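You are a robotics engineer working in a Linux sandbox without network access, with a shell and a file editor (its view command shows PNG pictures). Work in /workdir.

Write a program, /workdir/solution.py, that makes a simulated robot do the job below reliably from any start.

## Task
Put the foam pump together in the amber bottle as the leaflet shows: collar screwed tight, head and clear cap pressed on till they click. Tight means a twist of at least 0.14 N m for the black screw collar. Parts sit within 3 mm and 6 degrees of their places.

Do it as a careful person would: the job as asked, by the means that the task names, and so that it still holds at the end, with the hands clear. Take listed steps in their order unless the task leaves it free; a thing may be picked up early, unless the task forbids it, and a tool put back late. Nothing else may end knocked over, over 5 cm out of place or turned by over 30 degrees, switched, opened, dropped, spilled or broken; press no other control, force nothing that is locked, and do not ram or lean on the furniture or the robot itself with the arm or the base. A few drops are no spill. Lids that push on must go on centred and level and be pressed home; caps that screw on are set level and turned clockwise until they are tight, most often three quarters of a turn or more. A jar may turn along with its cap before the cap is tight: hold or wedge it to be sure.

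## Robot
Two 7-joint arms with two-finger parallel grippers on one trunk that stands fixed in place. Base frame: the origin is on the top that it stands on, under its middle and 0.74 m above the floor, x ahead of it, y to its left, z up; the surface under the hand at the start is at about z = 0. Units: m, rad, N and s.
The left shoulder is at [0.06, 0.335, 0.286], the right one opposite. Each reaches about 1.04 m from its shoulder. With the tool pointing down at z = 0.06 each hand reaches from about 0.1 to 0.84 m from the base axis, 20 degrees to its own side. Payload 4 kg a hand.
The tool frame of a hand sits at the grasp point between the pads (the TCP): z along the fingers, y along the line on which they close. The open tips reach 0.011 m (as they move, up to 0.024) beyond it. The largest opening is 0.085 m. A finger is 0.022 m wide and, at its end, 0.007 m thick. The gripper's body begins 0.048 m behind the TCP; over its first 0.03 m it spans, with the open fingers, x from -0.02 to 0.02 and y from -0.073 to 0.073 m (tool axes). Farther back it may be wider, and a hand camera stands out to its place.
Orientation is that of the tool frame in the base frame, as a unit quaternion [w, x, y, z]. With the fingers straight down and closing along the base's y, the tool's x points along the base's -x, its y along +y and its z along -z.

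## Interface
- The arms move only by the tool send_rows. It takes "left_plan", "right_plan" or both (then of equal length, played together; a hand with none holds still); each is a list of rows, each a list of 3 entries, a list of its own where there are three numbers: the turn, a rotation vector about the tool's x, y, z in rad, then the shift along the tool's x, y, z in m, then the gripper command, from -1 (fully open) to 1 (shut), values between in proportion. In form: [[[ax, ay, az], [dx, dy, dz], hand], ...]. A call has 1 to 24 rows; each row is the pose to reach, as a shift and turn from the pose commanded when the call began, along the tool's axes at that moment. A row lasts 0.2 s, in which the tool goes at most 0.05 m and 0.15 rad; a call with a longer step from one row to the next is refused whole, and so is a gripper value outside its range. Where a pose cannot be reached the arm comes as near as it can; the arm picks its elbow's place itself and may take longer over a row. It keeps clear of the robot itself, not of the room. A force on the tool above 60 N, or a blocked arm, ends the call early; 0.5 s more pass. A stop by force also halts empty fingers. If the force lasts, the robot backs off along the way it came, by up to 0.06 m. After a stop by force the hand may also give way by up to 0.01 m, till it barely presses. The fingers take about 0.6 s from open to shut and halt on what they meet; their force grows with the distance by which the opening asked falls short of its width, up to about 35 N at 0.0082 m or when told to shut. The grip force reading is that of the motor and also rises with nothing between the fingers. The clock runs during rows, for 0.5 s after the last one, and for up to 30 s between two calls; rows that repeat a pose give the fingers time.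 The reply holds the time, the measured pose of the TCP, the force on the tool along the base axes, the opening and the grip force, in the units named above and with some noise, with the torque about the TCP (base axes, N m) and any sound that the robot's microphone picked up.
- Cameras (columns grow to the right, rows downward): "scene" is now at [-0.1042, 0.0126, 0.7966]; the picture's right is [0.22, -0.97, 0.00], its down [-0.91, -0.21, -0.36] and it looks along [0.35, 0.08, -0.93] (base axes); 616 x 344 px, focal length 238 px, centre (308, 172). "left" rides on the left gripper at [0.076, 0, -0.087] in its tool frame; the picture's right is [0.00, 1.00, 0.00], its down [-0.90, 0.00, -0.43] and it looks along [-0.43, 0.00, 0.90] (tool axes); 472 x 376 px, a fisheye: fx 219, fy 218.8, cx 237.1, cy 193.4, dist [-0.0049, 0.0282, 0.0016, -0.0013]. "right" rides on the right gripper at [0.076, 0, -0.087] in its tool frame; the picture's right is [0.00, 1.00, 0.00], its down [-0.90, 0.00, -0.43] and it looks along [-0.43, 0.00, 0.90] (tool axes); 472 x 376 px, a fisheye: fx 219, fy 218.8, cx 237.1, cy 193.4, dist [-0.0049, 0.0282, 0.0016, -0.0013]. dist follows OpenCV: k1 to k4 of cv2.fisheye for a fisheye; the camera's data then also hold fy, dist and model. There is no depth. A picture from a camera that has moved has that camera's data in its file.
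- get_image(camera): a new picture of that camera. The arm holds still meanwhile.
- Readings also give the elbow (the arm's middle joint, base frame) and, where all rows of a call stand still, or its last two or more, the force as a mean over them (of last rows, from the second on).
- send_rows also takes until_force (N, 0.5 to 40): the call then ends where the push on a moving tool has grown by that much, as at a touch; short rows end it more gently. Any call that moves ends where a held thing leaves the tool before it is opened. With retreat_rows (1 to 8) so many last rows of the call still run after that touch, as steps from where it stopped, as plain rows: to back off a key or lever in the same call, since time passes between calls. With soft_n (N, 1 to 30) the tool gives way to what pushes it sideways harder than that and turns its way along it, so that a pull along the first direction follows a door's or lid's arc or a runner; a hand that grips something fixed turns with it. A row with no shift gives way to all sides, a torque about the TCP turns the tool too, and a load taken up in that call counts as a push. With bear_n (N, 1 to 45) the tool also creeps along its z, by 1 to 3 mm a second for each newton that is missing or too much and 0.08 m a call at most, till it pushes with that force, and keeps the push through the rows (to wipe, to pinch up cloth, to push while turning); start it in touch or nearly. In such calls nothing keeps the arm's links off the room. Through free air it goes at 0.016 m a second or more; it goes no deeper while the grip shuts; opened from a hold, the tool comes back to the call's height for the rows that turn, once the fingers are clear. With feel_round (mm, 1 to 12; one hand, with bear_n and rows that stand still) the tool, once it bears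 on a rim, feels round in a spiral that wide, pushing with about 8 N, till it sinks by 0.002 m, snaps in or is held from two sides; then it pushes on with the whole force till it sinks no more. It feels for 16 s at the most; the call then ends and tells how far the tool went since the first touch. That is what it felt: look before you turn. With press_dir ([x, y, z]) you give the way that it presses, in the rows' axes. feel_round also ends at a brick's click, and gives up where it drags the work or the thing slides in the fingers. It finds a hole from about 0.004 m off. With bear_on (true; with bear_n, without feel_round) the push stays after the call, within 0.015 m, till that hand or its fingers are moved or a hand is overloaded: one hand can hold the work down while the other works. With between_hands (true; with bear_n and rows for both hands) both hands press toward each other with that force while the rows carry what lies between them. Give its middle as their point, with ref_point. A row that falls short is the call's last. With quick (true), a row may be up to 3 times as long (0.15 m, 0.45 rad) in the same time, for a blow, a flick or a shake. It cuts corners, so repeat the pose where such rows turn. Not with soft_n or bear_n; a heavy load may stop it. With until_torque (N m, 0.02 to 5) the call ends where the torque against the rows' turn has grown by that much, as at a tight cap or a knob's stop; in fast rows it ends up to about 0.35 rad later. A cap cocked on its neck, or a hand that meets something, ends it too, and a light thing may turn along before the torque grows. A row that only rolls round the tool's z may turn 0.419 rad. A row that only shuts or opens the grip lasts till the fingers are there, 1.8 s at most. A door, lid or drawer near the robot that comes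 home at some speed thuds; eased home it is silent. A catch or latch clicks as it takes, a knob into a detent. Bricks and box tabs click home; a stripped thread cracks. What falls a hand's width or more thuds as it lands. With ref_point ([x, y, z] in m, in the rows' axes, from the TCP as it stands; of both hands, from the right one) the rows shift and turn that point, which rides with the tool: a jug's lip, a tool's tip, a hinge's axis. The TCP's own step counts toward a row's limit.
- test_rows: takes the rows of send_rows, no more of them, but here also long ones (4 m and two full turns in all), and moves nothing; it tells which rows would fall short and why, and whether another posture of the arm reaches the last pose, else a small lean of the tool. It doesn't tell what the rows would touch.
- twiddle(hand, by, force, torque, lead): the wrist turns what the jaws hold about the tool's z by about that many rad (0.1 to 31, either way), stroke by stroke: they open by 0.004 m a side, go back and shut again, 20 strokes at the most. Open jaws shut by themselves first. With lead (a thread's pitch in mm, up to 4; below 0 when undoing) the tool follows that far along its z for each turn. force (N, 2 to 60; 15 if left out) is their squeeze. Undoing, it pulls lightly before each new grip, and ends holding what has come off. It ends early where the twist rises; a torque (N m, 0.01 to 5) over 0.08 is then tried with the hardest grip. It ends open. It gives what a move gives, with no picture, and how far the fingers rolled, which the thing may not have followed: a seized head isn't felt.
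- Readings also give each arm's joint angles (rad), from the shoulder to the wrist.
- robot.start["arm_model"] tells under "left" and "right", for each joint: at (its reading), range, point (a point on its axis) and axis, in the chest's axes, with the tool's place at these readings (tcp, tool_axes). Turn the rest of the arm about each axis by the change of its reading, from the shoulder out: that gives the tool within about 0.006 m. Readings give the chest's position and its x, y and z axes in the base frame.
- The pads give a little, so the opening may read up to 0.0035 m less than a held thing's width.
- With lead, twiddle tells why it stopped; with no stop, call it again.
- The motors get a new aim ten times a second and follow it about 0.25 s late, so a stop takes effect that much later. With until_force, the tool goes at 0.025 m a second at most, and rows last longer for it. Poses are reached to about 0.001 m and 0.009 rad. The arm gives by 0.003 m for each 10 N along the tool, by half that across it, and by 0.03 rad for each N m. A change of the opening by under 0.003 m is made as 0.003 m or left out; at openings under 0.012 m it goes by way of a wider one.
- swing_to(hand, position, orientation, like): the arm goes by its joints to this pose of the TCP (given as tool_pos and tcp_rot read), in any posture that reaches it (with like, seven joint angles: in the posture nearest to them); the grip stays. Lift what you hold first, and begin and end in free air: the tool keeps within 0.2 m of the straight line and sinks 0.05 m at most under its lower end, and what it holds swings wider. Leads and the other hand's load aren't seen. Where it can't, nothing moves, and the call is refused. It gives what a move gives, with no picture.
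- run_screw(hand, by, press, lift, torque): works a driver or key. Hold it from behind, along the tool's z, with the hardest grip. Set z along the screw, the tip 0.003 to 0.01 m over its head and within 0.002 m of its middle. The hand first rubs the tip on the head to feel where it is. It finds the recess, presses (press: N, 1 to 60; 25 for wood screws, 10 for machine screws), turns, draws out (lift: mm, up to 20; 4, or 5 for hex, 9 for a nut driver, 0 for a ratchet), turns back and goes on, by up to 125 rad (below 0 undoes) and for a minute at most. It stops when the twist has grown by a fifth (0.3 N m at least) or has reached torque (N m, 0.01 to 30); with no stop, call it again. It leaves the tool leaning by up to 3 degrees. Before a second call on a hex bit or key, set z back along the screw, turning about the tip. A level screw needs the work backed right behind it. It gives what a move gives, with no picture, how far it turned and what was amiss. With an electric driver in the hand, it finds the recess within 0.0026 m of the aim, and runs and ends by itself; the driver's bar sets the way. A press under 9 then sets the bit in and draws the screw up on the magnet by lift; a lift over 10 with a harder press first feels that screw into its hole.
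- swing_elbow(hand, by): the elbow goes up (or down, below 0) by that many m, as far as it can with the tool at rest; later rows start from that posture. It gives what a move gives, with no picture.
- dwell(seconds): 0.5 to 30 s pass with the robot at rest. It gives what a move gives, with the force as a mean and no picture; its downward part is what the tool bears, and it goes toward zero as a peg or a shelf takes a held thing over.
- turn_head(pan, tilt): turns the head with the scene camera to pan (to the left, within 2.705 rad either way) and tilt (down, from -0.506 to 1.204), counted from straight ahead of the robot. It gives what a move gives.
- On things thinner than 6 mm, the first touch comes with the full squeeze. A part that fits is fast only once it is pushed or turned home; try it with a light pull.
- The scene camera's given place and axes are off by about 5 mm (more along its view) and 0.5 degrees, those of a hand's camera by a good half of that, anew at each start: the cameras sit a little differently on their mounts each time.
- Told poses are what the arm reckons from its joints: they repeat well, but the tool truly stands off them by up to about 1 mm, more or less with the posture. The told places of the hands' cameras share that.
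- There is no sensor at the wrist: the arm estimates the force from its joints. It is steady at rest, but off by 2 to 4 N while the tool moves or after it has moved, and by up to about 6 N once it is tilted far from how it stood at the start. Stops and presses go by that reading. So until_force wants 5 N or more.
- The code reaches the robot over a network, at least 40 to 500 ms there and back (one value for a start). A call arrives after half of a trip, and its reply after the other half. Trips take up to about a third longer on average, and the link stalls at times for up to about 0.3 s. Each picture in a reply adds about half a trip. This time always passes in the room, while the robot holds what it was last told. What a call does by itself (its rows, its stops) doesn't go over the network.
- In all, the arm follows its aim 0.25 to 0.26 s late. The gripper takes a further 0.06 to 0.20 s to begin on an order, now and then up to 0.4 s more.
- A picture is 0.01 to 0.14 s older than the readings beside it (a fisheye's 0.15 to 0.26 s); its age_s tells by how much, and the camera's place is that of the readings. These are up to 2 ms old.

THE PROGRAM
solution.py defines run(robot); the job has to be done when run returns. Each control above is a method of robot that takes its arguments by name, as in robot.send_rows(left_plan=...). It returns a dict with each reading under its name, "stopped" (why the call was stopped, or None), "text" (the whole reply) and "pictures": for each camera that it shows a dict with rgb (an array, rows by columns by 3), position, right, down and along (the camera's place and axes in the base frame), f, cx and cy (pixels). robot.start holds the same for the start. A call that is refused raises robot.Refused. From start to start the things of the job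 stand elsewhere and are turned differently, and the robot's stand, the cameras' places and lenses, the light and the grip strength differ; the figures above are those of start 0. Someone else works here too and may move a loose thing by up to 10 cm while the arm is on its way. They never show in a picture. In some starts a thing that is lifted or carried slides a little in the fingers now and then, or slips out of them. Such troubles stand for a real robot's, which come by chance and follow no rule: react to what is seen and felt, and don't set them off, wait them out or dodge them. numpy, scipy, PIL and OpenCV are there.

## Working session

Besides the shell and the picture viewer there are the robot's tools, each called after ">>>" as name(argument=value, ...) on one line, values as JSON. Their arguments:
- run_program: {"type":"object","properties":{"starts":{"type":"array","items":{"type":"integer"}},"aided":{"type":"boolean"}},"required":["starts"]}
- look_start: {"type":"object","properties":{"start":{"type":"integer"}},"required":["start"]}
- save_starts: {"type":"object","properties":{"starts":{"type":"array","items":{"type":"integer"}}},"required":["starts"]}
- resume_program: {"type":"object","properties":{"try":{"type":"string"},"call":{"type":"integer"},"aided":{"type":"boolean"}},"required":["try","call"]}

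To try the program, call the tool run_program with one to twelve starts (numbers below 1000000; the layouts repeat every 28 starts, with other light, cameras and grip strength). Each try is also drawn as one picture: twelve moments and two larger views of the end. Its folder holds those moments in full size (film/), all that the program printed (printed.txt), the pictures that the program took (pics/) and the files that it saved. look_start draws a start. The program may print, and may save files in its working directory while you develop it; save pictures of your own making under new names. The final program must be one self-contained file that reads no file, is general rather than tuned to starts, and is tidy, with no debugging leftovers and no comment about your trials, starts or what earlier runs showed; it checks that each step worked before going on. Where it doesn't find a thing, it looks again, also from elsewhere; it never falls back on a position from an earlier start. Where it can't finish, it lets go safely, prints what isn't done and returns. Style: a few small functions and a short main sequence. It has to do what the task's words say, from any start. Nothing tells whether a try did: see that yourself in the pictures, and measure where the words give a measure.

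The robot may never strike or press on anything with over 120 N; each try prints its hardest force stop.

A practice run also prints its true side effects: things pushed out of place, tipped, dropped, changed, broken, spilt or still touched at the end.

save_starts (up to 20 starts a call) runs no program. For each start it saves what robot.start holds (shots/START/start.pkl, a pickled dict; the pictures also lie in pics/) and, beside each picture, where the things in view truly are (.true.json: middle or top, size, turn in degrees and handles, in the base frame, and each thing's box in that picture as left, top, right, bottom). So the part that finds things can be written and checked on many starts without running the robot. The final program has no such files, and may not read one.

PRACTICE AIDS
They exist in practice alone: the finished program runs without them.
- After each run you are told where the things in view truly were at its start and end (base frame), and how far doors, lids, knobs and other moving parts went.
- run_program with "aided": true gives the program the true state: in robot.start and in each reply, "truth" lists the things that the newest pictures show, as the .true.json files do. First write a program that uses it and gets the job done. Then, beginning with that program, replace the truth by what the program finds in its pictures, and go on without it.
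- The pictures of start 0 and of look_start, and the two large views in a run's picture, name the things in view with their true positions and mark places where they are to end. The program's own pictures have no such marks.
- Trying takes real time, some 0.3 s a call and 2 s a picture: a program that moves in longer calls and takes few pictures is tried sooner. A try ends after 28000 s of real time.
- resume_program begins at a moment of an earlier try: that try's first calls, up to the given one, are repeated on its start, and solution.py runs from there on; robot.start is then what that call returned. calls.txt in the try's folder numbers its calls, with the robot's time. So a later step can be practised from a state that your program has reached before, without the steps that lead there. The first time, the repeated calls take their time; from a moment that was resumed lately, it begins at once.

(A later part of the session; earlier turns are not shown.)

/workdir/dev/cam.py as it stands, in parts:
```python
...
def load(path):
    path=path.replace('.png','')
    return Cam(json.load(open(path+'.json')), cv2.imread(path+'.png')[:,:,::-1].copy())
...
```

```bash
cd /workdir && cat src/d_vision.py; cat dev/aid.py; cat dev/subs.py; cat dev/show.sh; cat runs/073_start58/printed.txt | head -60
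```

```text
# ---------------------------------------------------------------- seeing

BLURS = (3.0, 1.2, 0.0)


def blurred(image, sigma):
    return cv2.GaussianBlur(np.float32(image), (0, 0), sigma) if sigma else np.float32(image)


def sample(image, pixels):
    return cv2.remap(image, pixels, None, cv2.INTER_LINEAR)


def edge_maps(rgb):
    """Edges as (cos, sin) of twice their direction, strong and faint ones alike, at each of the blurs."""
    smooth = blurred(rgb, 0.7)
    dx, dy = cv2.Scharr(smooth, -1, 1, 0), cv2.Scharr(smooth, -1, 0, 1)
    power = (dx * dx + dy * dy).sum(2)
    scale = cv2.dilate(power, np.ones((5, 5))) + 5 * np.median(power[power > 0])
    edges = np.dstack([(dx * dx - dy * dy).sum(2), 2 * (dx * dy).sum(2)]) / scale[..., None]
    return {blur: blurred(edges, blur) * np.float32(np.hypot(1, blur)) for blur in BLURS}


class View:
    """One picture with its camera, its colours as against the table's, its edges and how far the robot lets it see."""

    def __init__(self, picture, balls, arm=None):
        axes = Rotation.from_matrix(np.column_stack([picture[key] for key in ("right", "down", "along")])).as_matrix()
        self.arm, self.lens = arm, picture.get("dist")
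        self.frame = pose(picture["position"], axes) @ (arm.camera_error if arm else np.eye(4))
        self.focal, self.centre = np.array([picture["f"], picture.get("fy", picture["f"])]), np.array([picture["cx"], picture["cy"]]) - 0.5
        tone = np.log(np.float32(picture["rgb"]) + 12)
        self.edges, self.glitter = edge_maps(picture["rgb"]), np.clip(cv2.cornerMinEigenVal(tone.mean(2), 5) / 0.015, 0, 1)
        flat = (np.dstack(np.meshgrid(np.arange(0, tone.shape[1], 2), np.arange(0, tone.shape[0], 2))) + 0.01 - self.centre) / self.focal
        angles = np.linspace(0, 1.5, 300)
        angle = np.interp(norm(flat, axis=-1, keepdims=True), self.bent(angles), angles)
        self.rays = np.dstack([unit(flat) * np.sin(angle), np.cos(angle)])
        self.free = np.where(angle[..., 0] < 1.02, np.float32(9), 0)
        for ball in carry(inv(self.frame), balls):
            along, square = self.rays @ ball[:3], ball[:3] @ ball[:3] - ball[3] ** 2
            hit = along > np.sqrt(square) if square > 0 else along > 9
            self.free[hit] = np.minimum(self.free[hit], along[hit] - ball[3] / 2)
        red, green, blue = cv2.split(blurred(tone, 0.7))
        hues = np.dstack([red - green, blue - green, (red + green + blue) / 3])
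        ground = np.stack(np.meshgrid(np.arange(0, 0.5, 0.01), np.arange(-0.5, 0.5, 0.01), [0]), -1).reshape(-1, 3)
        ground = ground[self.sees(ground, self.free)]
        tints = sample(blurred(hues, 2), self.pixels(ground)[None])[0] if len(ground) else hues[0]
        self.hues = hues - np.median(tints[np.argsort(tints[:, 0] - tints[:, 1] - 0.05 * tints[:, 2])[:1 + len(tints) // 3]], 0)

    @property
    def eye(self):
        return self.frame[:3, 3]

    def within(self, frame):
        """This view with its camera counted from another frame."""
        self.frame = inv(frame) @ self.frame
        return self

    def bent(self, angle):
        return np.tan(np.minimum(angle, 1.5)) if self.lens is None else angle * np.polyval([*self.lens[::-1], 1], angle * angle)

    def pixels(self, points, frame=np.eye(4)):
        """Where the points of a frame, or of a stack of frames, fall in the picture."""
        local = carry(inv(self.frame) @ frame, points)
        across = np.hypot(local[..., 0], local[..., 1]) + 1e-9
        return np.float32(local[..., :2] * (self.bent(np.arctan2(across, local[..., 2])) / across)[..., None] * self.focal + self.centre)

    def depth(self, solids):
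        """How far each ray runs free, at half the picture's size."""
        depth = self.free.copy()
        for frame, half in moved(inv(self.frame), solids):
            middle, size = frame[:3, 3], norm(np.where(np.isinf(half), 0, half))
            near = self.rays @ middle > np.sqrt(middle @ middle - size ** 2) if norm(middle) > size else depth > 0
            depth[near] = np.minimum(depth[near], first_hit(np.zeros(3), self.rays[near], [(frame, half)]))
        return depth

    def sees(self, points, depth):
        column, row = np.int32(np.clip(self.pixels(points) / 2 + 1.5, 0, np.add(depth.shape[::-1], 1))).T
        return np.pad(depth, 1)[row, column] > norm(points - self.eye, axis=1) - 0.008

    def share(self, colour):
        """How much each pixel looks like a colour, from 0 to 1."""
        if colour not in COLOURS:
            return self.glitter if colour == "glitter" else np.full_like(self.glitter, 0.4)
        low, high = np.float32(COLOURS[colour]).T
        return np.exp(-np.square((self.hues - np.clip(self.hues, low, high)) / np.float32([0.02, 0.04, 0.15])).sum(2))


def edges_of(frame, half, eye, step):
    """Points along the rims and flanks of a rod or the edges of a block: place, tangent times length, inward direction."""
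    spaced = [np.linspace(-1, 1, 2 * int(min(size, 1) / step) + 5)[1::2, None] for size in 2 * half]
    if np.isinf(half[1]):
        radial, local = heading(around(int(6.3 * half[0] / step) + 8)), (eye - frame[:3, 3]) @ frame[:3, :3]
        lines = [(half[0] * radial + end * half[2] * Z, 2 * np.pi * half[0] * np.cross(Z, radial)) for end in (-1, 1)]
        swing = np.arccos(min(1, half[0] / norm(local[:2])))
        lines += [(half[0] * heading(np.arctan2(local[1], local[0]) + side * swing) + spaced[2] * half[2] * Z, 2 * half[2] * Z) for side in (-1, 1)]
    else:
        lines = [(np.roll([0, *corner], k) * half + spaced[k] * np.roll(X, k) * half, 2 * np.roll(X, k) * half)
                 for k in range(3) for corner in itertools.product((-1, 1), repeat=2)]
    points, tangents = np.vstack([line for line, _ in lines]), np.vstack([0 * line + way / len(line) for line, way in lines])
    return carry(frame, points), tangents @ frame[:3, :3].T, -points @ frame[:3, :3].T


class Match:
    """Rates poses of one thing by how well its outline meets the edges and colours of one view."""

    def __init__(self, thing, view, others, close=[]):
        """The other solids hide it roughly; close ones, which it may stand in, hide it exactly."""
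        self.thing, self.view, self.others, self.close = thing, view, others, close
        self.depth = cv2.erode(view.depth(others), np.ones((3, 3)))
        share = view.share(thing.colour)
        if thing is CAP:      # it tints the table blue and makes wood look like the table
            covered = cv2.resize(np.float32(view.depth(others) < view.depth(TABLE)), share.shape[::-1])
            share = np.maximum(share, covered * view.share("table"))
        self.shares = {blur: blurred(share, blur) for blur in BLURS}

    def against(self, ground):
        """The depths of only those rays that end on the ground."""
        bare = cv2.erode(np.uint8(self.view.depth(ground) < np.minimum(self.view.depth(self.others) + 0.001, 1.5)), np.ones((5, 5)))
        return self.depth * bare

    def outline(self, place, blur):
        """What is seen of the outline: points just inside and outside it, lengths in pixels, and where the thing's colour ends."""
        thing, eye = self.thing, carry(inv(place), self.view.eye[None])[0]
        pixel = norm(eye) / self.view.focal[0]
        step = max((2 + 1.5 * blur) * pixel, max(half[np.isfinite(half)].max() for _, half in thing.solids) / 25)
        pieces = [edges_of(frame, half, eye, step) for frame, half in [*thing.solids, *thing.holes]]
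        points, tangents, inward = map(np.vstack, zip(*pieces))
        solid = np.arange(len(points)) < sum(len(piece[0]) for piece in pieces[:len(thing.solids)])
        span = norm(points - eye, axis=1)
        rays = (points - eye) / span[:, None]
        seen = first_hit(eye, rays, thing.solids + moved(inv(place), self.close)) > span - 0.0015
        seen &= self.view.sees(carry(place, points), self.depth)
        normals = np.cross(tangents, rays) + 1e-12
        lengths = norm(normals, axis=1) / span * self.view.focal[0] * np.where(solid, 1, 0.5)
        normals = unit(normals) * (np.sign((normals * inward).sum(1)) * span * (1.5 + blur / 2) / self.view.focal[0])[:, None]
        sides = np.array([points + normals, points - normals])[:, seen]
        inner, outer = (self.coloured(eye, unit(side - eye)) for side in sides)
        return np.vstack(np.where((outer > inner)[:, None], sides[::-1], sides)), lengths[seen], inner != outer

    def coloured(self, eye, rays):
        """Which rays meet the thing where it has its colour: the gauze has pale ends."""
        span = first_hit(eye, rays, self.thing.solids)
        return (span < 8) & (norm((eye + span[:, None] * rays)[:, :2], axis=1) >= 0.98 * GAUZE.solids[0][1][0] * (self.thing is GAUZE))

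    def rate(self, outline, places, blur):
        points, lengths, border = outline
        if not len(points):
            return np.zeros(len(places))
        inner, outer = np.split(self.view.pixels(points, places), 2, 1)
        dx, dy = np.moveaxis(inner - outer, -1, 0)
        cos, sin = np.moveaxis(sample(self.view.edges[blur], (inner + outer) / 2), -1, 0)
        edge = np.clip((cos * (dx * dx - dy * dy) + 2 * sin * dx * dy) / (dx * dx + dy * dy + 1e-9), -0.3, 1)
        colour = sample(self.shares[blur], inner) - 0.5 * sample(self.shares[blur], outer) - 0.25
        edgy, tinted = {SPRING: (0, 1), GAUZE: (0.5, 1)}.get(self.thing, (1, 1 if blur else 0.2))
        return (edgy * (edge - 0.15) + tinted * colour * border) @ lengths


def climb(rate, spread, rounds=6, count=90):
    """The best-rated vector near zero, by drawing tries and narrowing in on the better ones; also what spread is left."""
    mean, shape = 0 * spread, np.diag(spread)
    for _ in range(rounds):
        draws = random.standard_normal((count // 2, len(shape))) @ shape
        draws = np.vstack([draws, -draws])
        best = draws[np.argsort(-rate(mean + draws))[:count // 9]]
        mean, shape = mean + best.mean(0), np.linalg.qr(np.vstack([0.45 * shape, 0.85 * best / np.sqrt(len(best))]), "r")
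    return mean


def nudge(change, pivot=np.zeros(3)):
    """Rigid moves from shifts and turns about a point."""
    return pose(pivot + change[..., :3], Rotation.from_rotvec(change[..., 3:]).as_matrix()) @ pose(-pivot)


@dataclass
class Find:
    place: np.ndarray
    score: float              # grows with the length of outline that the pictures bear out
    length: float             # of the outline that should be seen, in pixels
    misses: list = ()         # how far beside this place each view shows it

    @property
    def quality(self):
        return self.score / (self.length + 20)


def fit(matches, place, spread, ground=[], blurs=BLURS, rounds=6):
    """Refine a pose that may be off by the given shifts and turns; with ground, the thing tends to come to rest on it."""
    thing = matches[0].thing
    for stage, blur in enumerate(blurs):
        outlines, middle = [match.outline(place, blur) for match in matches], carry(place, thing.middle[None])[0]
        length, support = sum(outline[1].sum() for outline in outlines), nearby(ground, middle, 2 * thing.size + 0.04) * (thing in PARTS)

        def likeness(places):
            return sum(match.rate(outline, places, blur) for match, outline in zip(matches, outlines))

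        def sunk(places):
            return np.maximum(0, -distance(carry(places, thing.skin), support).min(1)) if support else np.zeros(1)

        def rate(changes):
            places = nudge(changes, middle) @ place
            return likeness(places) - bool(support) * length * 30 / (1 + blur) * (changes[:, 2] + 3 * sunk(places))
        place = nudge(climb(rate, np.multiply(spread, 0.4 ** stage), rounds), middle) @ place
    return Find(place, (likeness(place[None]) - 100 * length * np.maximum(0, sunk(place[None]) - 0.004))[0], length)


def triangulate(matches, place, doubt):
    """Shift a pose toward the lines of sight on which the views show the thing, as far as the doubt along each axis allows."""
    weight, pull, sights = np.diag(1 / np.square(doubt)), np.zeros(3), []
    for match in matches:
        find, ray = fit([match], place, [0.0015] * 3 + [0] * 3, blurs=BLURS[1:]), unit(middle_of(match.thing, place) - match.view.eye)
        across, shift = (np.eye(3) - np.outer(ray, ray)) * (find.quality > 0.1), (find.place - place)[:3, 3]
        trust = across * min(1, find.score / 40) / 0.0007 ** 2
        weight, pull, sights = weight + trust, pull + trust @ shift, sights + [(find.score, find.length, across, shift)]
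    move, (scores, lengths, _, _) = np.linalg.solve(weight, pull), zip(*sights)
    return Find(pose(move) @ place, sum(scores), sum(lengths), [across @ (shift - move) for *_, across, shift in sights])


def line_up(views, find):
    """Take out each camera's own small error, so that all views show a find just where it is."""
    for view, miss in zip(views, find.misses):
        view.within(pose(miss))


def seeds(matches, centre, radius, ground):
    """Spots over which the views agree on the thing's colour against the bare ground."""
    thing = matches[0].thing
    steps = np.arange(-radius, radius, max(thing.size / 15, 0.003))
    spots = np.stack(np.meshgrid(centre[0] + steps, centre[1] + steps, [0]), -1).reshape(-1, 3)
    votes, depths = np.zeros(len(spots)), [match.against(ground) if thing in PARTS else match.depth for match in matches]
    for height in (0.05, 0.06) if thing is CAP else (0.01, 0.02, 0.03) if thing in PARTS else [np.clip(thing.middle[2], 0, 0.05)]:
        points = spots + height * Z
        seen = [match.view.sees(points, depth) for match, depth in zip(matches, depths)]
        shares = [sample(match.shares[BLURS[1]], match.view.pixels(points).reshape(len(steps), -1, 2)).ravel() for match in matches]
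        votes = np.maximum(votes, np.multiply(seen, shares).sum(0) / (np.sum(seen, 0) + 1))
    allowed = (distance(spots, ground) < 0.002) & (norm((spots - centre)[:, :2], axis=1) < radius)
    votes = allowed * blurred((votes * allowed).reshape(len(steps), -1), 0.5 * thing.size / (steps[1] - steps[0])).ravel()
    least = 0.25 * votes.max()
    while votes.max() > least:
        spot = spots[votes.argmax()]
        votes[norm(spots - spot, axis=1) < (max(1.7 * thing.size, 0.02) if thing in PARTS else thing.size)] = 0
        yield spot


def stances(thing):
    """The ways a thing may stand or lie with its middle over the origin."""
    if thing not in PARTS:
        ways = turn(Z, around(1 if thing.name == BOTTLE.name else 24))
    else:
        rolls = [turn(Z, roll) for roll in ((-1.2, 1.2) if thing is HEAD else (0,))]
        ways = [flip @ turn(Z, yaw) for flip in (np.eye(4), turn(X, np.pi))[:1 + (thing is not CAP)] for yaw in around(8 if thing is HEAD else 1)]
        ways += [turn(Z, yaw) @ turn(Y, 0.28) for yaw in around(8) if thing in (SEAL, COLLAR, CAP)]
        ways += [turn(Z, yaw) @ lying(thing) @ roll for yaw in around(16) for roll in rolls]
        ways += [turn(Z, yaw) @ turn(Y, 1.17) for yaw in around(16) if thing is HEAD]      # propped on its spout
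    return [pose(-carry(way, thing.middle[None])[0] * [1, 1, 0]) @ way for way in ways]


def settled(thing, place, ground):
    """The pose raised or lowered till the thing touches the table or the board."""
    skin = carry(place, thing.skin)
    floor = np.where(distance(skin * [1, 1, 0] + 0.005 * Z, ground) < 0, 0.009, 0)
    return lifted(place, np.max(floor - skin[:, 2])) if thing in PARTS else place


def rested(thing, place, ground):
    """A found pose put right: standing or lying flat where it nearly does, and on the ground where it nearly touches it."""
    for up, least in [(Z, 0.99), (-Z, 0.99)] + [([-0.4, side, 0], 0.93) for side in (-0.917, 0.917) if thing is HEAD]:
        if place[2, :3] @ up > least:
            place = nudge(np.r_[0, 0, 0, np.cross(place[:3, :3] @ up, Z)], middle_of(thing, place)) @ place
    return settled(thing, place, ground) if abs(settled(thing, place, ground) - place).max() < 0.004 else place


def middle_of(thing, place):
    return carry(place, thing.middle[None])[0]


def freedom(thing, shift, angle):
    """How a thing at rest may be off: parts in any way, the others only along the table."""
    return [shift, shift, 0.4 * shift, angle, angle, angle] if thing in PARTS else [shift, shift, 0, 0, 0, angle * (thing.name != BOTTLE.name)]


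def best_finds(finds, count):
    return sorted(finds, key=lambda find: -find.score)[:count]


def search(matches, centre, radius, ground, count=5, blurs=BLURS):
    """The best find of a thing on the ground within a circle."""
    thing, rough = matches[0].thing, []
    reach, coarse = max(0.3 * thing.size, 0.005), BLURS[thing in PARTS]
    for spot in itertools.islice(seeds(matches, centre, radius, ground), count):
        near = sorted(matches, key=lambda match: norm(match.view.eye - spot) - match.view.sees(spot[None] + 0.02 * Z, match.depth)[0])[:3]
        rough += [fit(near, settled(thing, pose(spot) @ stance, ground), [reach, reach, 0, 0, 0, 0.12], blurs=(coarse, blurs[-1]), rounds=3)
                  for stance in stances(thing)]
    finds = best_finds([fit(matches, settled(thing, find.place, ground), freedom(thing, 0.6 * reach, 0.1), ground, (coarse, *blurs[1:]))
                        for find in best_finds(rough, 8)], 2) or [Find(np.eye(4), 0, 0)]
    if thing is HEAD:
        finds = best_finds([fit(matches, finds[0].place @ turn(Z, roll), freedom(thing, MM, 0.05), ground, BLURS[1:], 2) for roll in around(24)], 2)
    return best_finds([fit(matches, find.place, freedom(thing, 0.3 * reach, 0.05), ground, blurs[1:]) for find in finds], 1)[0]

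# ---- dev aids
NAMES = {t.name: t for t in PARTS + [BOTTLE, BOARD, LEAFLET]}
def true_pose(t, head=None):
    thing = NAMES[t['name']]; c = np.array(t['centre']); yaw = np.radians(t['yaw']); tilt = np.radians(t['tilt'])
    if thing in (BOARD, LEAFLET, BOTTLE): return pose(c * [1, 1, 0]) @ turn(Z, yaw)
    if t['tilt'] < 3: F = turn(Z, yaw)
    elif t['tilt'] > 170: F = turn(Z, yaw + np.pi / 2 * (thing is HEAD)) @ turn(X, np.pi)
    elif thing is HEAD:
        h = yaw - np.pi / 2 if head is None else head
        F = turn(Z, h) @ turn(Y, tilt) @ turn(Z, np.sign(np.sin(yaw - h)) * np.radians(66))
    else: F = turn(Z, 0. if head is None else head) @ turn(Y, tilt)
    return pose(c) @ F @ pose(-thing.height / 2 * Z - 0.0035 * X * (thing is HEAD))
def true_room(bench, board):
    B = abs(board[1, 0]) < 0.9
    bench.furnish(turn(Z, np.pi / 4) @ pose([0.126, -0.211, 0]) if B else pose([0.336, 0.2, 0]))
def true_bench(robot, truth, heads={}):
    bench = Bench(robot)
    for t in truth:
        if t['centre'][2] < 0.5 and t['name'] in NAMES: bench.places[NAMES[t['name']]] = true_pose(t, heads.get(t['name']))
    if BOARD not in bench.places:
        s, g = bench.places[SEAL], bench.places[SPRING]
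        bench.places[BOARD] = pose((s @ [0.105, 0.04, 0, 1])[:3] * [1, 1, 0], s[:3, :3])
    for part in (SEAL, SPRING, GAUZE):
        bench.places.setdefault(part, bench.places[BOARD] @ pose(MM * np.array(STATIONS[part])))
    true_room(bench, bench.places[BOARD])
    for arm in bench.arms: bench.choose_parking(arm)
    return bench
def said(rep):
    extra = {k: v for k, v in rep.items() if not k.startswith(('left', 'right', 'chest', 'head', 'text', 'pictures', 'truth', 'stopped')) and k != 't'}
    lines = [l for l in rep['text'].split('\n') if not l.startswith(('left', 'right', 'chest', 'head', 't:', 'stopped'))]
    if extra or lines: print('   TEXT:', ' | '.join(lines), extra)
_swing = Arm.swing
def logged_swing(self, q, halvings=3):
    q0 = self.q
    try: ok = _swing(self, q, halvings)
    except Trouble:
        tl = self.chain.forward(np.array([q0, q]))[0]
        print('STOPPED swing', self.side, np.round(q0, 2), np.round(q, 2), np.round(tl[:, :3, 3], 3)); raise
    if halvings == 3 and (not ok or VERBOSE): print('swing', ok, self.side, np.round(q0, 2).tolist(), np.round(q, 2).tolist(), 'got', np.round(self.q, 2).tolist(), np.round(self.tool[:3, 3], 3), self.reply['t'])
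    return ok
Arm.swing = logged_swing
VERBOSE = False
def sub(f, a, b):
    f='/workdir/'+f; s=open(f).read(); assert s.count(a)==1,(f,a,s.count(a)); open(f,'w').write(s.replace(a,b))
def between(f, a, b, new):
    f='/workdir/'+f; s=open(f).read(); i=s.index(a); j=s.index(b,i) if b else len(s); open(f,'w').write(s[:i]+new+s[j:])
#!/bin/bash
# dev/show.sh run from to : compact log
awk -v a=${2:-0} -v b=${3:-9999} '$1>=a && $1<=b' /workdir/runs/$1/log.txt | grep -v "refit\| let_go\| locate \| inspect " | sed -E 's/ cpu [0-9.]+//; s/-> None//; s/^ *([0-9]+) +[0-9]+ /\1/; s/ +/ /g; s/F \[[^]]* ([-0-9.]+) ?\]/Fz \1/' | cut -c1-${4:-150}
start  t752 dev [0.  0.1 0.4] lean 0.2 q [-1.34 -2.38 -0.52 -0.87] F [-1.9  0.   0.8] T 0.18 -0.36 w70.7 [0.153, 0.136, 0.126] 0 46.0 
free   t754 dev [-0.1 -0.2  0.5] lean 0.2 q [-1.57 -2.76 -0.26  0.26] F [-2.  -1.1  0.7] T -0.03 -0.36 w70.7 [0.153, 0.136, 0.126] 0 46.0 
free   t756 dev [ 0.9 -0.5  0.3] lean 0.2 q [-1.24 -2.17 -0.67 -0.76] F [ 0.6 -0.4 -1.4] T 0.03 -0.36 w70.7 [0.153, 0.136, 0.126] 0 46.0 
free   t758 dev [0.1 0.  0.7] lean 0.2 q [-1.24 -2.18 -0.67 -2.1 ] F [-1.7  0.4  0.6] T 0.04 -0.37 w70.7 [0.153, 0.136, 0.126] 0 46.0 
free   t760 dev [-0.1  0.3  0.8] lean 0.1 q [-1.44 -2.54 -0.41 -0.96] F [-3.2  0.5 -0.5] T -0.04 -0.37 w70.7 [0.153, 0.136, 0.126] 0 46.0 
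back   t762 dev [-0.1 -0.1  0.5] lean 0.2 q [-1.67 -2.92 -0.15  0.16] F [-2.5 -0.5 -1.4] T 0.14 -0.37 w70.7 [0.153, 0.136, 0.126] 0 46.0 
grip   t763 dev [ 0.4 -0.3  0.3] lean 0.2 q [-1.67 -2.92 -0.15  0.16] F [-1.2 -1.2 -1.8] T 0.18 -0.3 w47.6 [0.153, 0.136, 0.126] 0 46.0 
turn   t766 dev [-0.5  0.3 -0.4] lean 0.2 q [-1.35 -2.38 -0.53 -0.87] F [ 0.7 -2.2 -0.3] T 0.07 -0.31 w47.6 [0.153, 0.136, 0.125] 0 -31.0 
turn   t768 dev [ 0.3  0.6 -1.1] lean 0.1 q [-1.25 -2.19 -0.67 -2.1 ] F [-2.3  0.2 -0.7] T 0.09 -0.31 w47.6 [0.153, 0.136, 0.125] 0 -108.0 
back   t772 dev [-0.1  0.  -1. ] lean 0.2 q [-1.66 -2.9  -0.16  0.17] F [-0.8 -1.3 -0.5] T 0.03 -0.26 w69.7 [0.153, 0.136, 0.125] 0 -108.0 
grip   t773 dev [ 0.4 -0.1 -0.9] lean 0.4 q [-1.66 -2.9  -0.16  0.17] F [-0.1 -1.   0.8] T 0.0 -0.27 w47.3 [0.153, 0.136, 0.125] 0 -108.0 
turn   t776 dev [ 0.   0.3 -1.5] lean 0.3 q [-1.33 -2.37 -0.54 -0.86] F [-1.4  1.2 -0.1] T 0.12 -0.24 w47.3 [0.153, 0.136, 0.124] 0 175.0 
turn   t778 dev [ 0.2  0.4 -2.2] lean 0.2 q [-1.24 -2.16 -0.7  -2.08] F [ 0.1  3.1 -0.2] T 0.07 -0.15 w47.3 [0.153, 0.136, 0.123] 0 97.0 
back   t783 dev [-0.1  0.  -2.5] lean 0.2 q [-1.64 -2.86 -0.19  0.2 ] F [-1.8 -1.4  0.8] T 0.08 -0.11 w70.4 [0.153, 0.136, 0.123] 0 97.0 
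grip   t785 dev [ 0.5 -0.1 -2.4] lean 0.3 q [-1.63 -2.86 -0.19  0.19] F [-1.6 -0.3  0.8] T 0.09 -0.13 w46.9 [0.153, 0.136, 0.123] 0 97.0 
turn   t787 dev [-0.1  0.2 -2.8] lean 0.3 q [-1.32 -2.34 -0.57 -0.84] F [-1.6  2.3  0.5] T -0.01 -0.18 w46.9 [0.153, 0.136, 0.123] 0 20.0 
turn   t789 dev [ 0.3  0.4 -3.6] lean 0.3 q [-1.24 -2.17 -0.69 -2.09] F [-0.3  2.2 -0.4] T 0.11 -0.23 w46.9 [0.153, 0.135, 0.122] 0 -57.0 
back   t793 dev [ 0.1 -0.1 -4. ] lean 0.3 q [-1.66 -2.9  -0.17  0.17] F [-0.7 -1.7  0. ] T 0.14 -0.17 w70.0 [0.153, 0.136, 0.122] 0 -57.0 
grip   t794 dev [ 0.3  0.  -3.9] lean 0.3 q [-1.66 -2.9  -0.17  0.17] F [-0.6  0.   2.1] T 0.1 -0.22 w45.9 [0.153, 0.136, 0.122] 0 -57.0 
turn   t797 dev [-0.2  0.3 -4.6] lean 0.2 q [-1.32 -2.34 -0.57 -0.84] F [-1.9 -0.9  1. ] T 0.06 -0.35 w45.9 [0.153, 0.136, 0.121] 0 -135.0 
turn   t799 dev [ 0.2  0.6 -5.1] lean 0.3 q [-1.25 -2.19 -0.68 -2.1 ] F [1.  1.5 1. ] T 0.03 -0.17 w45.9 [0.153, 0.135, 0.121] 0 148.0 
back   t803 dev [-0.4  0.1 -5.5] lean 0.2 q [-1.67 -2.91 -0.16  0.17] F [-0.4 -0.1  0.7] T 0.1 -0.24 w70.4 [0.153, 0.136, 0.121] 0 148.0 
grip   t805 dev [ 0.4  0.  -5.2] lean 0.4 q [-1.67 -2.91 -0.17  0.18] F [-1.2 -1.7  0.6] T 0.05 -0.24 w46.9 [0.153, 0.136, 0.121] 0 148.0 
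turn   t807 dev [ 0.1  0.4 -5.8] lean 0.2 q [-1.34 -2.37 -0.55 -0.85] F [-1.6 -0.9 -1.3] T 0.13 -0.16 w46.9 [0.153, 0.136, 0.12] 0 71.0 
turn   t809 dev [ 0.3 -0.5 -6.2] lean 0.1 q [-1.25 -2.2  -0.67 -2.1 ] F [ 0.6 -0.3  0.1] T 0.23 -0.42 w45.9 [0.153, 0.136, 0.119] 0 -2.0 
back   t813 dev [ 0.2  0.2 -6.5] lean 0.1 q [-1.67 -2.91 -0.16  0.17] F [-1.6  0.4 -0.3] T 0.04 -0.16 w70.4 [0.153, 0.136, 0.119] 0 -2.0 
grip   t815 dev [ 0.3  0.1 -6.4] lean 0.2 q [-1.67 -2.91 -0.16  0.17] F [-0.9 -1.4 -0.9] T 0.15 -0.23 w46.9 [0.153, 0.136, 0.119] 0 -2.0 
turn   t816 dev [ 0.6 -0.1 -6.4] lean 0.2 q [-1.61 -2.81 -0.23  0.09] F [-2.  -0.2 -0.3] T 0.04 -0.28 w45.9 [0.153, 0.136, 0.119] 0 -6.0 stopped in row 3 (right hand): the torque grew by the amount
dwell  t817 dev [ 0.4  0.1 -6.4] lean 0.1 q [-1.61 -2.81 -0.23  0.09] F [-2.2  1.1  0.2] T 0.12 -0.34 w45.9 [0.153, 0.136, 0.119] 0 -6.0 
more   t818 dev [ 0.5  0.3 -6.4] lean 0.1 q [-1.6  -2.8  -0.24  0.08] F [-0.2  0.3 -1. ] T -0.31 -0.04 w45.9 [0.153, 0.136, 0.119] 0 -7.0 stopped in row 2 (right hand): the torque grew by the amount
open   t820 dev [ 0.4  0.3 -6.4] lean 0.2 q [-1.6  -2.81 -0.24  0.09] F [-1.1  0.4 -0.4] T 0.03 -0.44 w70.4 [0.153, 0.136, 0.119] 0 -7.0 
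```

```bash
cd /workdir && grep -h "STOP " runs/0[67]*/log.txt | sed -E 's/^ *[0-9]+ +[0-9]+ +//; s/[0-9]+(\.[0-9]+)?/N/g' | sort | uniq -c | sort -rn | cut -c1-260; python3 - <<'E'
import pickle
d=pickle.load(open('runs/072_start58/records.pkl','rb'))['start']
print(d['arm_model']['left']['range'])
E
```

```text
     40 STOP twiddle the twist at the wrist rose to the torque asked for
     35 STOP send_rows stopped in row N (right hand): the arm was blocked (forearm on something outside); the commanded pose is now the measured one
     20 STOP twiddle the arm has no room for the strokes
     12 STOP twiddle the wrist has no room to roll
      7 STOP swing_to stopped (right hand): the held thing left the tool; the commanded pose is now the measured one
      7 STOP swing_to stopped (left hand): the held thing left the tool; the commanded pose is now the measured one
      5 STOP twiddle the grip shut on nothing
      4 STOP send_rows stopped in row N (right hand): the arm was blocked; the commanded pose is now the measured one
      3 STOP send_rows stopped in row N (right hand): the held thing left the tool; the commanded pose is now the measured one
      1 STOP swing_to stopped (right hand): the arm was blocked (hand on something outside); the commanded pose is now the measured one
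      1 STOP swing_to stopped (left hand): the arm was blocked (arm near the other arm); the commanded pose is now the measured one
      1 STOP send_rows stopped in row N (left hand): the held thing left the tool; the commanded pose is now the measured one
[[-3.05433, 3.05433], [-2.19911, 2.19911], [-3.05433, 3.05433], [0.03491, 2.53073], [-3.05433, 3.05433], [-2.04204, 2.04204], [-3.05433, 3.05433]]
```

```bash
cd /workdir && grep -n "TROUBLE\|DROP\|SLID\|STOP" runs/072_start55/log.txt | cut -c1-170; echo; grep -n "TROUBLE\|DROP\|SLID\|STOP" runs/072_start61/log.txt | cut -c1-170
```

```text
48:  80   270   DROP pump barrel at [203.9 -121.8 268.0]
49:  81   271     SLID barrel [55.5 1.5 141.2] up in tool [-0.028 -0.005 -1.   ] tilt 111 w 0.058 in send_rows
51:  81   271   TROUBLE it slipped out of the fingers
92: 140   430   DROP pump spring at [144.6 -23.7 127.3]
93: 141   431     SLID spring [19.3 -12.8 69.9] up in tool [ 0.033 -0.008 -0.999] tilt 81 w 0.0397 in send_rows
94: 141   431   TROUBLE it slipped out of the fingers
129: 187   528     STOP swing_to stopped (right hand): the held thing left the tool; the commanded pose is now the measured one
130: 187   528     SLID spring [-75.2 -78.7 211.2] up in tool [ 0.572  0.264 -0.777] tilt 90 w 0.0077 in swing_to
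132: 187   528   STOPPED swing right [-1.363 -0.293 -1.778  2.161 -0.272  0.482  0.377] [-0.657  0.2   -1.46   2.281  0.403  0.114  0.226] [[ 0.407 -0.131  0.226]
134: 187   528   STOPPED swing right [-2.103 -0.757 -2.152  2.04  -0.876  0.843  0.454] [-0.657  0.2   -1.46   2.281  0.403  0.114  0.226] [[ 0.404 -0.171  0.066]
136: 187   528   TROUBLE it slipped out of the fingers
165: 259   717  TROUBLE neither hand can get at it
179: 275   765  TROUBLE neither hand can get at it
207: 330   932    TROUBLE the pump spring is no longer where it was
222: 346   975  TROUBLE neither hand can get at it
287: 519  1428   TROUBLE the pump spring is nowhere to be seen
340: 661  1876   TROUBLE the pump spring is nowhere to be seen

87: 152   467   DROP teal piston at [247.6 -231.1 125.8]
88: 153   468     SLID piston [-9.5 -7.3 95.0] up in tool [ 0.052 -0.119 -0.991] tilt 96 w 0.052 in send_rows
89: 153   468   TROUBLE it slipped out of the fingers
156: 253   782      STOP twiddle the twist at the wrist rose to the torque asked for
178: 279   849   DROP yellow gauze insert at [251.5 -265.1 165.8]
179: 280   850     SLID gauze [-1.9 -1.4 125.6] up in tool [-0.055 -0.007 -0.998] tilt 90 w 0.0392 in send_rows
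181: 280   850   TROUBLE it slipped out of the fingers
198: 305   911     STOP swing_to stopped (left hand): the held thing left the tool; the commanded pose is now the measured one
199: 305   911     SLID gauze [189.2 -53.1 283.3] up in tool [ 0.337  0.167 -0.927] tilt 35 w 0.0052 in swing_to
201: 305   911   STOPPED swing left [-1.377 -0.593 -2.08   1.433 -0.534  0.948 -0.426] [-1.46  -0.654 -2.654  1.853 -0.436  0.741 -0.953] [[ 0.337 -0.199  0.303]
203: 305   911   TROUBLE it slipped out of the fingers
229: 366  1085     STOP swing_to stopped (right hand): the held thing left the tool; the commanded pose is now the measured one
230: 366  1085     SLID gauze [24.0 -7.9 159.5] up in tool [ 0.16  -0.316 -0.935] tilt 90 w 0.0052 in swing_to
232: 366  1085   STOPPED swing right [ 0.374  0.956  0.553  1.241 -0.511  1.079  0.065] [ 0.031  0.726  0.268  1.335 -0.607  1.098  0.534] [[ 0.655 -0.265  0.066]
234: 366  1085   TROUBLE it slipped out of the fingers
252: 389  1135     STOP swing_to stopped (right hand): the held thing left the tool; the commanded pose is now the measured one
253: 389  1135     SLID gauze [104.4 -7.6 41.8] up in tool [-0.136  0.237 -0.962] tilt 174 w 0.0056 in swing_to
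254: 389  1135   STOPPED swing right [ 0.175  0.901  0.379  1.115 -0.436  1.25  -2.035] [ 0.04   0.919  0.231  1.586 -0.345  1.479 -1.089] [[ 0.659 -0.29   0.117]
256: 389  1135   STOPPED swing right [ 0.175  0.901  0.379  1.115 -0.436  1.25  -2.035] [-0.095  0.937  0.083  2.057 -0.254  1.707 -0.143] [[ 0.659 -0.29   0.117]
258: 389  1135   TROUBLE it slipped out of the fingers
274: 409  1178     STOP send_rows stopped in row 6 (right hand): the held thing left the tool; the commanded pose is now the measured one
275: 409  1178   TROUBLE it slipped out of the fingers
292: 429  1233     STOP swing_to stopped (right hand): the held thing left the tool; the commanded pose is now the measured one
293: 429  1233     SLID gauze [5.6 -34.5 26.7] up in tool [-0.328 -0.016 -0.944] tilt 90 w 0.0052 in swing_to
294: 429  1233   STOPPED swing right [-0.628  0.976 -0.949  1.592  0.881  1.061  2.581] [-0.545  1.052 -0.838  1.993 -0.064  1.609 -0.667] [[ 0.561 -0.385  0.065]
296: 429  1233   TROUBLE it slipped out of the fingers
370: 551  1536   DROP clear dust cap at [329.3 -376.3 125.9]
371: 552  1538     SLID cap [-25.2 12.4 74.7] up in tool [ 0.261 -0.029 -0.965] tilt 9 w 0.0756 in send_rows
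372: 552  1538   TROUBLE it slipped out of the fingers
```

```bash
cd /workdir && dev/show.sh 072_start61 275 470 190 | grep -v "spot\b.*False" | head -130
```

```text
276 move right touch 6.0 True at [284.0 -441.8 57.5] short [-0.3 0.4 0.0] Fz 0.8 w [27.6]
277 grip right [6.0] -> [9.2] gf 17.3 Fz 0.9
278 put right 
279 DROP yellow gauze insert at [251.5 -265.1 165.8]
280 SLID gauze [-1.9 -1.4 125.6] up in tool [-0.055 -0.007 -0.998] tilt 90 w 0.0392 in send_rows
280 heard thud
280 TROUBLE it slipped out of the fingers
280recover 
286 spot bottle -> True q0.25/1478 [0.4 0.3 -0.5] tilt 0/0
286add gauze 
293 spot gauze -> True q0.55/150 [0.6 0.7 -0.5] tilt 90/90
293 pick gauze left w9.0 g2.1 tilt 90 vert 0 h 4 op 9
294 grip left [27.0] -> [27.2] gf 0.0 Fz 1.2
299 confirm gauze -> q0.50/98 [1.2 -0.4 -0.5] tilt 90/90
301 move left touch 6.0 True at [249.6 -263.9 33.7] short [-0.4 -0.3 -0.3] Fz 1.6 w [27.2]
302 grip left [6.0] -> [9.2] gf 17.7 Fz 0.1
303 set_down left 
305 STOP swing_to stopped (left hand): the held thing left the tool; the commanded pose is now the measured one
305 SLID gauze [189.2 -53.1 283.3] up in tool [ 0.337 0.167 -0.927] tilt 35 w 0.0052 in swing_to
305 heard thud, thud
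305 STOPPED swing left [-1.377 -0.593 -2.08 1.433 -0.534 0.948 -0.426] [-1.46 -0.654 -2.654 1.853 -0.436 0.741 -0.953] [[ 0.337 -0.199 0.303]
305 TROUBLE it slipped out of the fingers
305recover 
306 TRUTH moved gauze [0.576, -0.253, 0.031] -> [0.643, -0.263, 0.005] tilt 90
310 spot bottle -> True q0.21/1456 [0.3 -0.4 -0.5] tilt 0/0
310add gauze 
353 spot gauze -> True q0.36/48 [-2.3 4.6 -0.6] tilt 90/90
358 spot gauze -> True q0.79/161 [-0.2 1.1 -0.5] tilt 90/90
358 pick gauze right w9.0 g2.5 tilt -90 vert 0 h 22 op 9
359 grip right [27.0] -> [27.2] gf 0.1 Fz -0.1
361 confirm gauze -> q0.58/98 [-0.0 0.5 -0.5] tilt 90/90
363 move right touch 6.0 True at [654.9 -264.3 24.8] short [0.1 0.1 -0.2] Fz 1. w [27.2]
364 grip right [6.0] -> [9.2] gf 17.3 Fz -0.1
365 put right 
366 STOP swing_to stopped (right hand): the held thing left the tool; the commanded pose is now the measured one
366 SLID gauze [24.0 -7.9 159.5] up in tool [ 0.16 -0.316 -0.935] tilt 90 w 0.0052 in swing_to
366 heard thud
366 STOPPED swing right [ 0.374 0.956 0.553 1.241 -0.511 1.079 0.065] [ 0.031 0.726 0.268 1.335 -0.607 1.098 0.534] [[ 0.655 -0.265 0.066]
366 TROUBLE it slipped out of the fingers
366recover 
367 TRUTH moved gauze [0.688, -0.223, 0.005] -> [0.682, -0.214, 0.005] tilt 90
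373 spot bottle -> True q0.20/1850 [-0.5 0.4 -0.5] tilt 0/0
373add gauze 
380 spot gauze -> True q0.66/145 [0.5 1.8 -0.5] tilt 90/90
380 pick gauze right w9.0 g2.5 tilt 90 vert 0 h 22 op 9
381 grip right [27.0] -> [27.2] gf 0.1 Fz 0.7
383 confirm gauze -> q0.60/103 [0.8 1.0 -0.5] tilt 90/90
385 move right touch 6.0 True at [693.1 -207.2 25.2] short [0.1 -0.4 0.2] Fz -0.1 w [27.2]
386 grip right [6.0] -> [8.8] gf 18.1 Fz -0.2
387 put right 
389 STOP swing_to stopped (right hand): the held thing left the tool; the commanded pose is now the measured one
389 SLID gauze [104.4 -7.6 41.8] up in tool [-0.136 0.237 -0.962] tilt 174 w 0.0056 in swing_to
389 STOPPED swing right [ 0.175 0.901 0.379 1.115 -0.436 1.25 -2.035] [ 0.04 0.919 0.231 1.586 -0.345 1.479 -1.089] [[ 0.659 -0.29 0.117]
389 STOPPED swing right [ 0.175 0.901 0.379 1.115 -0.436 1.25 -2.035] [-0.095 0.937 0.083 2.057 -0.254 1.707 -0.143] [[ 0.659 -0.29 0.117]
389 TROUBLE it slipped out of the fingers
389recover 
396 spot bottle -> True q0.20/1603 [-0.4 0.2 -0.5] tilt 0/0
396add gauze 
402 spot gauze -> True q0.38/135 [-0.8 0.0 0.0] tilt 0/180
402 pick gauze right w9.0 g0.5 tilt -0 vert 0 h 20 op 9
403 grip right [27.0] -> [27.6] gf 0.0 Fz -0.6
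405 confirm gauze -> q0.39/90 [-1.2 0.1 0.0] tilt 0/180
407 move right touch 6.0 True at [531.6 -386.8 34.1] short [-0.2 0.1 -0.4] Fz 0.6 w [27.6]
408 grip right [6.0] -> [9.2] gf 17.8 Fz 0.8
409 STOP send_rows stopped in row 6 (right hand): the held thing left the tool; the commanded pose is now the measured one
409 TROUBLE it slipped out of the fingers
409recover 
414 spot bottle -> True q0.26/1836 [0.2 0.4 -0.5] tilt 0/0
414add gauze 
419 spot gauze -> True q0.65/159 [0.4 -0.0 -0.5] tilt 91/90
419 pick gauze right w9.0 g2.5 tilt 90 vert 1 h 22 op 9
420 grip right [27.0] -> [27.6] gf 0.0 Fz -1.
424 confirm gauze -> q0.62/103 [0.6 -0.6 -0.5] tilt 91/90
426 move right touch 6.0 True at [560.8 -385.4 24.7] short [-0.0 0.0 -0.2] Fz 0.1 w [27.6]
427 grip right [6.0] -> [9.2] gf 17.9 Fz 0.
428 put right 
429 STOP swing_to stopped (right hand): the held thing left the tool; the commanded pose is now the measured one
429 SLID gauze [5.6 -34.5 26.7] up in tool [-0.328 -0.016 -0.944] tilt 90 w 0.0052 in swing_to
429 STOPPED swing right [-0.628 0.976 -0.949 1.592 0.881 1.061 2.581] [-0.545 1.052 -0.838 1.993 -0.064 1.609 -0.667] [[ 0.561 -0.385 0.065]
429 TROUBLE it slipped out of the fingers
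429recover 
435 spot bottle -> True q0.20/1487 [0.4 0.4 -0.5] tilt 0/0
435add gauze 
440 spot gauze -> True q0.67/156 [0.4 0.2 -0.5] tilt 90/90
440 pick gauze right w9.0 g2.5 tilt 90 vert 0 h 22 op 9
441 grip right [27.0] -> [27.2] gf 0.0 Fz -0.3
443 confirm gauze -> q0.61/102 [0.1 0.7 -0.5] tilt 90/90
445 move right touch 6.0 True at [386.3 -360.0 25.4] short [0.2 -0.2 0.4] Fz 1.5 w [27.2]
446 grip right [6.0] -> [9.2] gf 17.4 Fz 1.2
447 put right 
453 watchers right -> 
455 check_hold right -> q0.42/119 [-0.4 -0.3 -0.3] tilt 0/179
455 confirm bottle -> q0.22/1527 [-0.8 0.4 -0.5] tilt 0/0
457 move right touch 6.0 True at [183.0 -226.1 171.5] short [-0.3 0.3 1.6] Fz 5.6 w [9.2]
458 grip right [27.0] -> [27.2] gf 0.1 Fz 1.2
470 confirm bottle -> q0.23/1656 [0.2 0.5 -0.5] tilt 0/0
470 spot_fitted gauze -> q0.41/146 [1.0 0.6 0.1] tilt 3/180 true [0.166, -0.216, 0.16]
470add head 
```

```bash
cd /workdir && dev/show.sh 072_start55 140 400 190 | head -130
```

```text
140 DROP pump spring at [144.6 -23.7 127.3]
141 SLID spring [19.3 -12.8 69.9] up in tool [ 0.033 -0.008 -0.999] tilt 81 w 0.0397 in send_rows
141 TROUBLE it slipped out of the fingers
141recover 
142 TRUTH moved spring [0.171, -0.021, 0.018] -> [0.17, -0.021, 0.014] tilt 90
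146 spot bottle -> True q0.26/1697 [-0.4 0.2 -0.5] tilt 0/0
150 confirm bottle -> q0.20/1861 [1.0 0.3 -0.5] tilt 0/0
150 spot_fitted barrel -> q0.33/791 [0.6 -0.1 -0.2] tilt 0/0 true [0.163, 0.143, 0.069]
150add spring 
157 spot spring -> True q0.46/274 [1.3 0.1 -0.0] tilt 90/90
157 pick spring right w10.0 g2.8 tilt -90 vert 0 h 14 op 4
158 grip right [18.0] -> [18.3] gf 0.1 Fz 1.9
161 confirm spring -> q0.40/170 [1.1 0.2 -0.0] tilt 90/90
163 move right touch 6.0 True at [159.4 -22.6 34.1] short [0.2 -0.4 -0.4] Fz -0.6 w [18.3]
164 grip right [7.0] -> [9.6] gf 19.2 Fz -0.6
165 set_down right 
169 move right touch 6.0 True at [362.7 -175.0 25.1] short [-0.3 -0.0 0.6] Fz 1.6 w [9.6]
170 TRUTH moved spring [0.374, -0.174, 0.005] -> [0.374, -0.171, 0.005] tilt 90
170 grip right [18.0] -> [18.3] gf 0.0 Fz -0.4
177 spot spring -> True q0.43/262 [-0.4 -0.0 0.0] tilt 90/90
177 pick spring right w10.0 g3.0 tilt -90 vert 0 h 56 op 9
178 grip right [28.0] -> [28.5] gf 0.0 Fz -0.9
180 confirm spring -> q0.50/145 [-0.1 0.0 0.0] tilt 90/90
182 move right touch 6.0 True at [403.9 -171.4 25.3] short [-0.0 0.0 -0.2] Fz 0.2 w [28.5]
183 grip right [7.0] -> [9.3] gf 19.6 Fz 0.2
184 put right 
185 refused swing_to it found no way there; nothing moved
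187 STOP swing_to stopped (right hand): the held thing left the tool; the commanded pose is now the measured one
187 SLID spring [-75.2 -78.7 211.2] up in tool [ 0.572 0.264 -0.777] tilt 90 w 0.0077 in swing_to
187 heard thud
187 STOPPED swing right [-1.363 -0.293 -1.778 2.161 -0.272 0.482 0.377] [-0.657 0.2 -1.46 2.281 0.403 0.114 0.226] [[ 0.407 -0.131 0.226]
187 STOPPED swing right [-2.103 -0.757 -2.152 2.04 -0.876 0.843 0.454] [-0.657 0.2 -1.46 2.281 0.403 0.114 0.226] [[ 0.404 -0.171 0.066]
187 TROUBLE it slipped out of the fingers
187recover 
192 spot bottle -> True q0.23/1577 [-0.9 -0.3 -0.5] tilt 0/0
196 confirm bottle -> q0.21/1896 [0.8 0.0 -0.5] tilt 0/0
196 spot_fitted barrel -> q0.31/822 [0.1 -1.0 0.1] tilt 1/0 true [0.163, 0.143, 0.069]
196add spring 
204 spot spring -> False q0.09/124 [-171.1 -39.5 26.6] tilt 21/90
208 spot spring -> False q0.08/101 [-192.5 30.6 6.0] tilt 90/90
214 spot spring -> False q0.01/32 [-283.4 -52.6 27.0] tilt 0/90
218 spot spring -> True q0.30/102 [-285.8 -207.0 6.3] tilt 89/90
224 spot spring -> True q0.12/155 [-301.7 -208.4 5.9] tilt 90/90
233 spot spring -> False q0.09/315 [-299.7 -209.2 5.9] tilt 90/90
238 spot spring -> False q0.04/99 [-158.2 95.5 -3.1] tilt 90/90
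245 spot spring -> False q0.00/0 [-293.8 -49.6 27.0] tilt 0/90
249 spot spring -> True q0.27/46 [-302.1 -212.1 8.7] tilt 105/90
259 spot spring -> True q0.16/138 [-307.1 -223.5 5.7] tilt 73/90
259 TROUBLE neither hand can get at it
259recover 
264 spot bottle -> True q0.28/1797 [-1.2 -0.2 -0.5] tilt 0/0
269 confirm bottle -> q0.21/1862 [1.5 0.6 -0.5] tilt 0/0
269 spot_fitted barrel -> q0.35/746 [1.1 1.3 -0.3] tilt 1/0 true [0.163, 0.143, 0.069]
269add spring 
275 spot spring -> True q0.14/140 [-304.4 -222.7 5.6] tilt 110/90
275 TROUBLE neither hand can get at it
275recover 
280 spot bottle -> True q0.25/1802 [-1.0 0.0 -0.5] tilt 0/0
284 confirm bottle -> q0.22/1878 [0.7 0.2 -0.5] tilt 0/0
284 spot_fitted barrel -> q0.37/766 [-0.1 -0.4 -0.4] tilt 1/0 true [0.163, 0.143, 0.069]
284add spring 
292 spot spring -> True q0.11/163 [-301.6 -208.5 5.9] tilt 90/90
298 swing astray right [-0.021 -1.009 -1.92 2.238 -0.429 1.159 -0.764] [-0.357 0.071 -2.667 2.309 -0.312 0.758 0.045] got [-0.206 0.073 -2.538 2.309 -0.293 0.745 0.017]
303 spot spring -> False q0.08/329 [-298.6 -208.3 6.2] tilt 91/90
309 spot spring -> True q0.14/115 [-299.2 -210.3 6.2] tilt 91/90
315 spot spring -> False q0.09/145 [-301.1 -229.0 4.6] tilt 99/90
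319 spot spring -> True q0.22/144 [-290.3 -186.7 27.0] tilt 0/90
324 spot spring -> True q0.14/135 [-304.3 -223.9 5.8] tilt 104/90
324 pick spring left w10.0 g3.9 tilt 120 vert 21 h 50 op 9
325 grip left [28.0] -> [27.9] gf 0.0 Fz 2.
330 TROUBLE the pump spring is no longer where it was
330 confirm spring -> q0.09/84 [-304.3 -223.9 5.8] tilt 104/90
330recover 
336 spot bottle -> True q0.17/1820 [0.2 -1.3 -0.5] tilt 0/0
340 confirm bottle -> q0.21/1834 [-0.9 -1.4 -0.5] tilt 0/0
340 spot_fitted barrel -> q0.31/825 [-0.3 -1.8 0.8] tilt 0/0 true [0.163, 0.143, 0.069]
340add spring 
346 spot spring -> True q0.13/157 [-301.5 -208.2 6.1] tilt 89/90
346 TROUBLE neither hand can get at it
346recover 
353 spot bottle -> True q0.19/1853 [-1.2 -1.3 -0.5] tilt 0/0
357 confirm bottle -> q0.20/1835 [-1.2 -0.2 -0.5] tilt 0/0
357 spot_fitted barrel -> q0.32/759 [0.5 -1.1 0.0] tilt 1/0 true [0.163, 0.143, 0.069]
357add spring 
363 spot spring -> True q0.12/138 [-300.5 -228.5 3.5] tilt 105/90
371 spot spring -> False q0.05/318 [-299.7 -210.2 5.9] tilt 90/90
378 spot spring -> True q0.12/124 [-302.9 -207.3 6.2] tilt 91/90
384 spot spring -> True q0.13/141 [-306.9 -224.0 5.6] tilt 70/90
390 spot spring -> False q0.05/313 [-300.4 -209.2 6.1] tilt 91/90
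394 spot spring -> False q0.10/142 [-286.0 -40.4 27.5] tilt 170/90
398 spot spring -> True q0.16/76 [-302.7 -233.2 2.0] tilt 101/90
```

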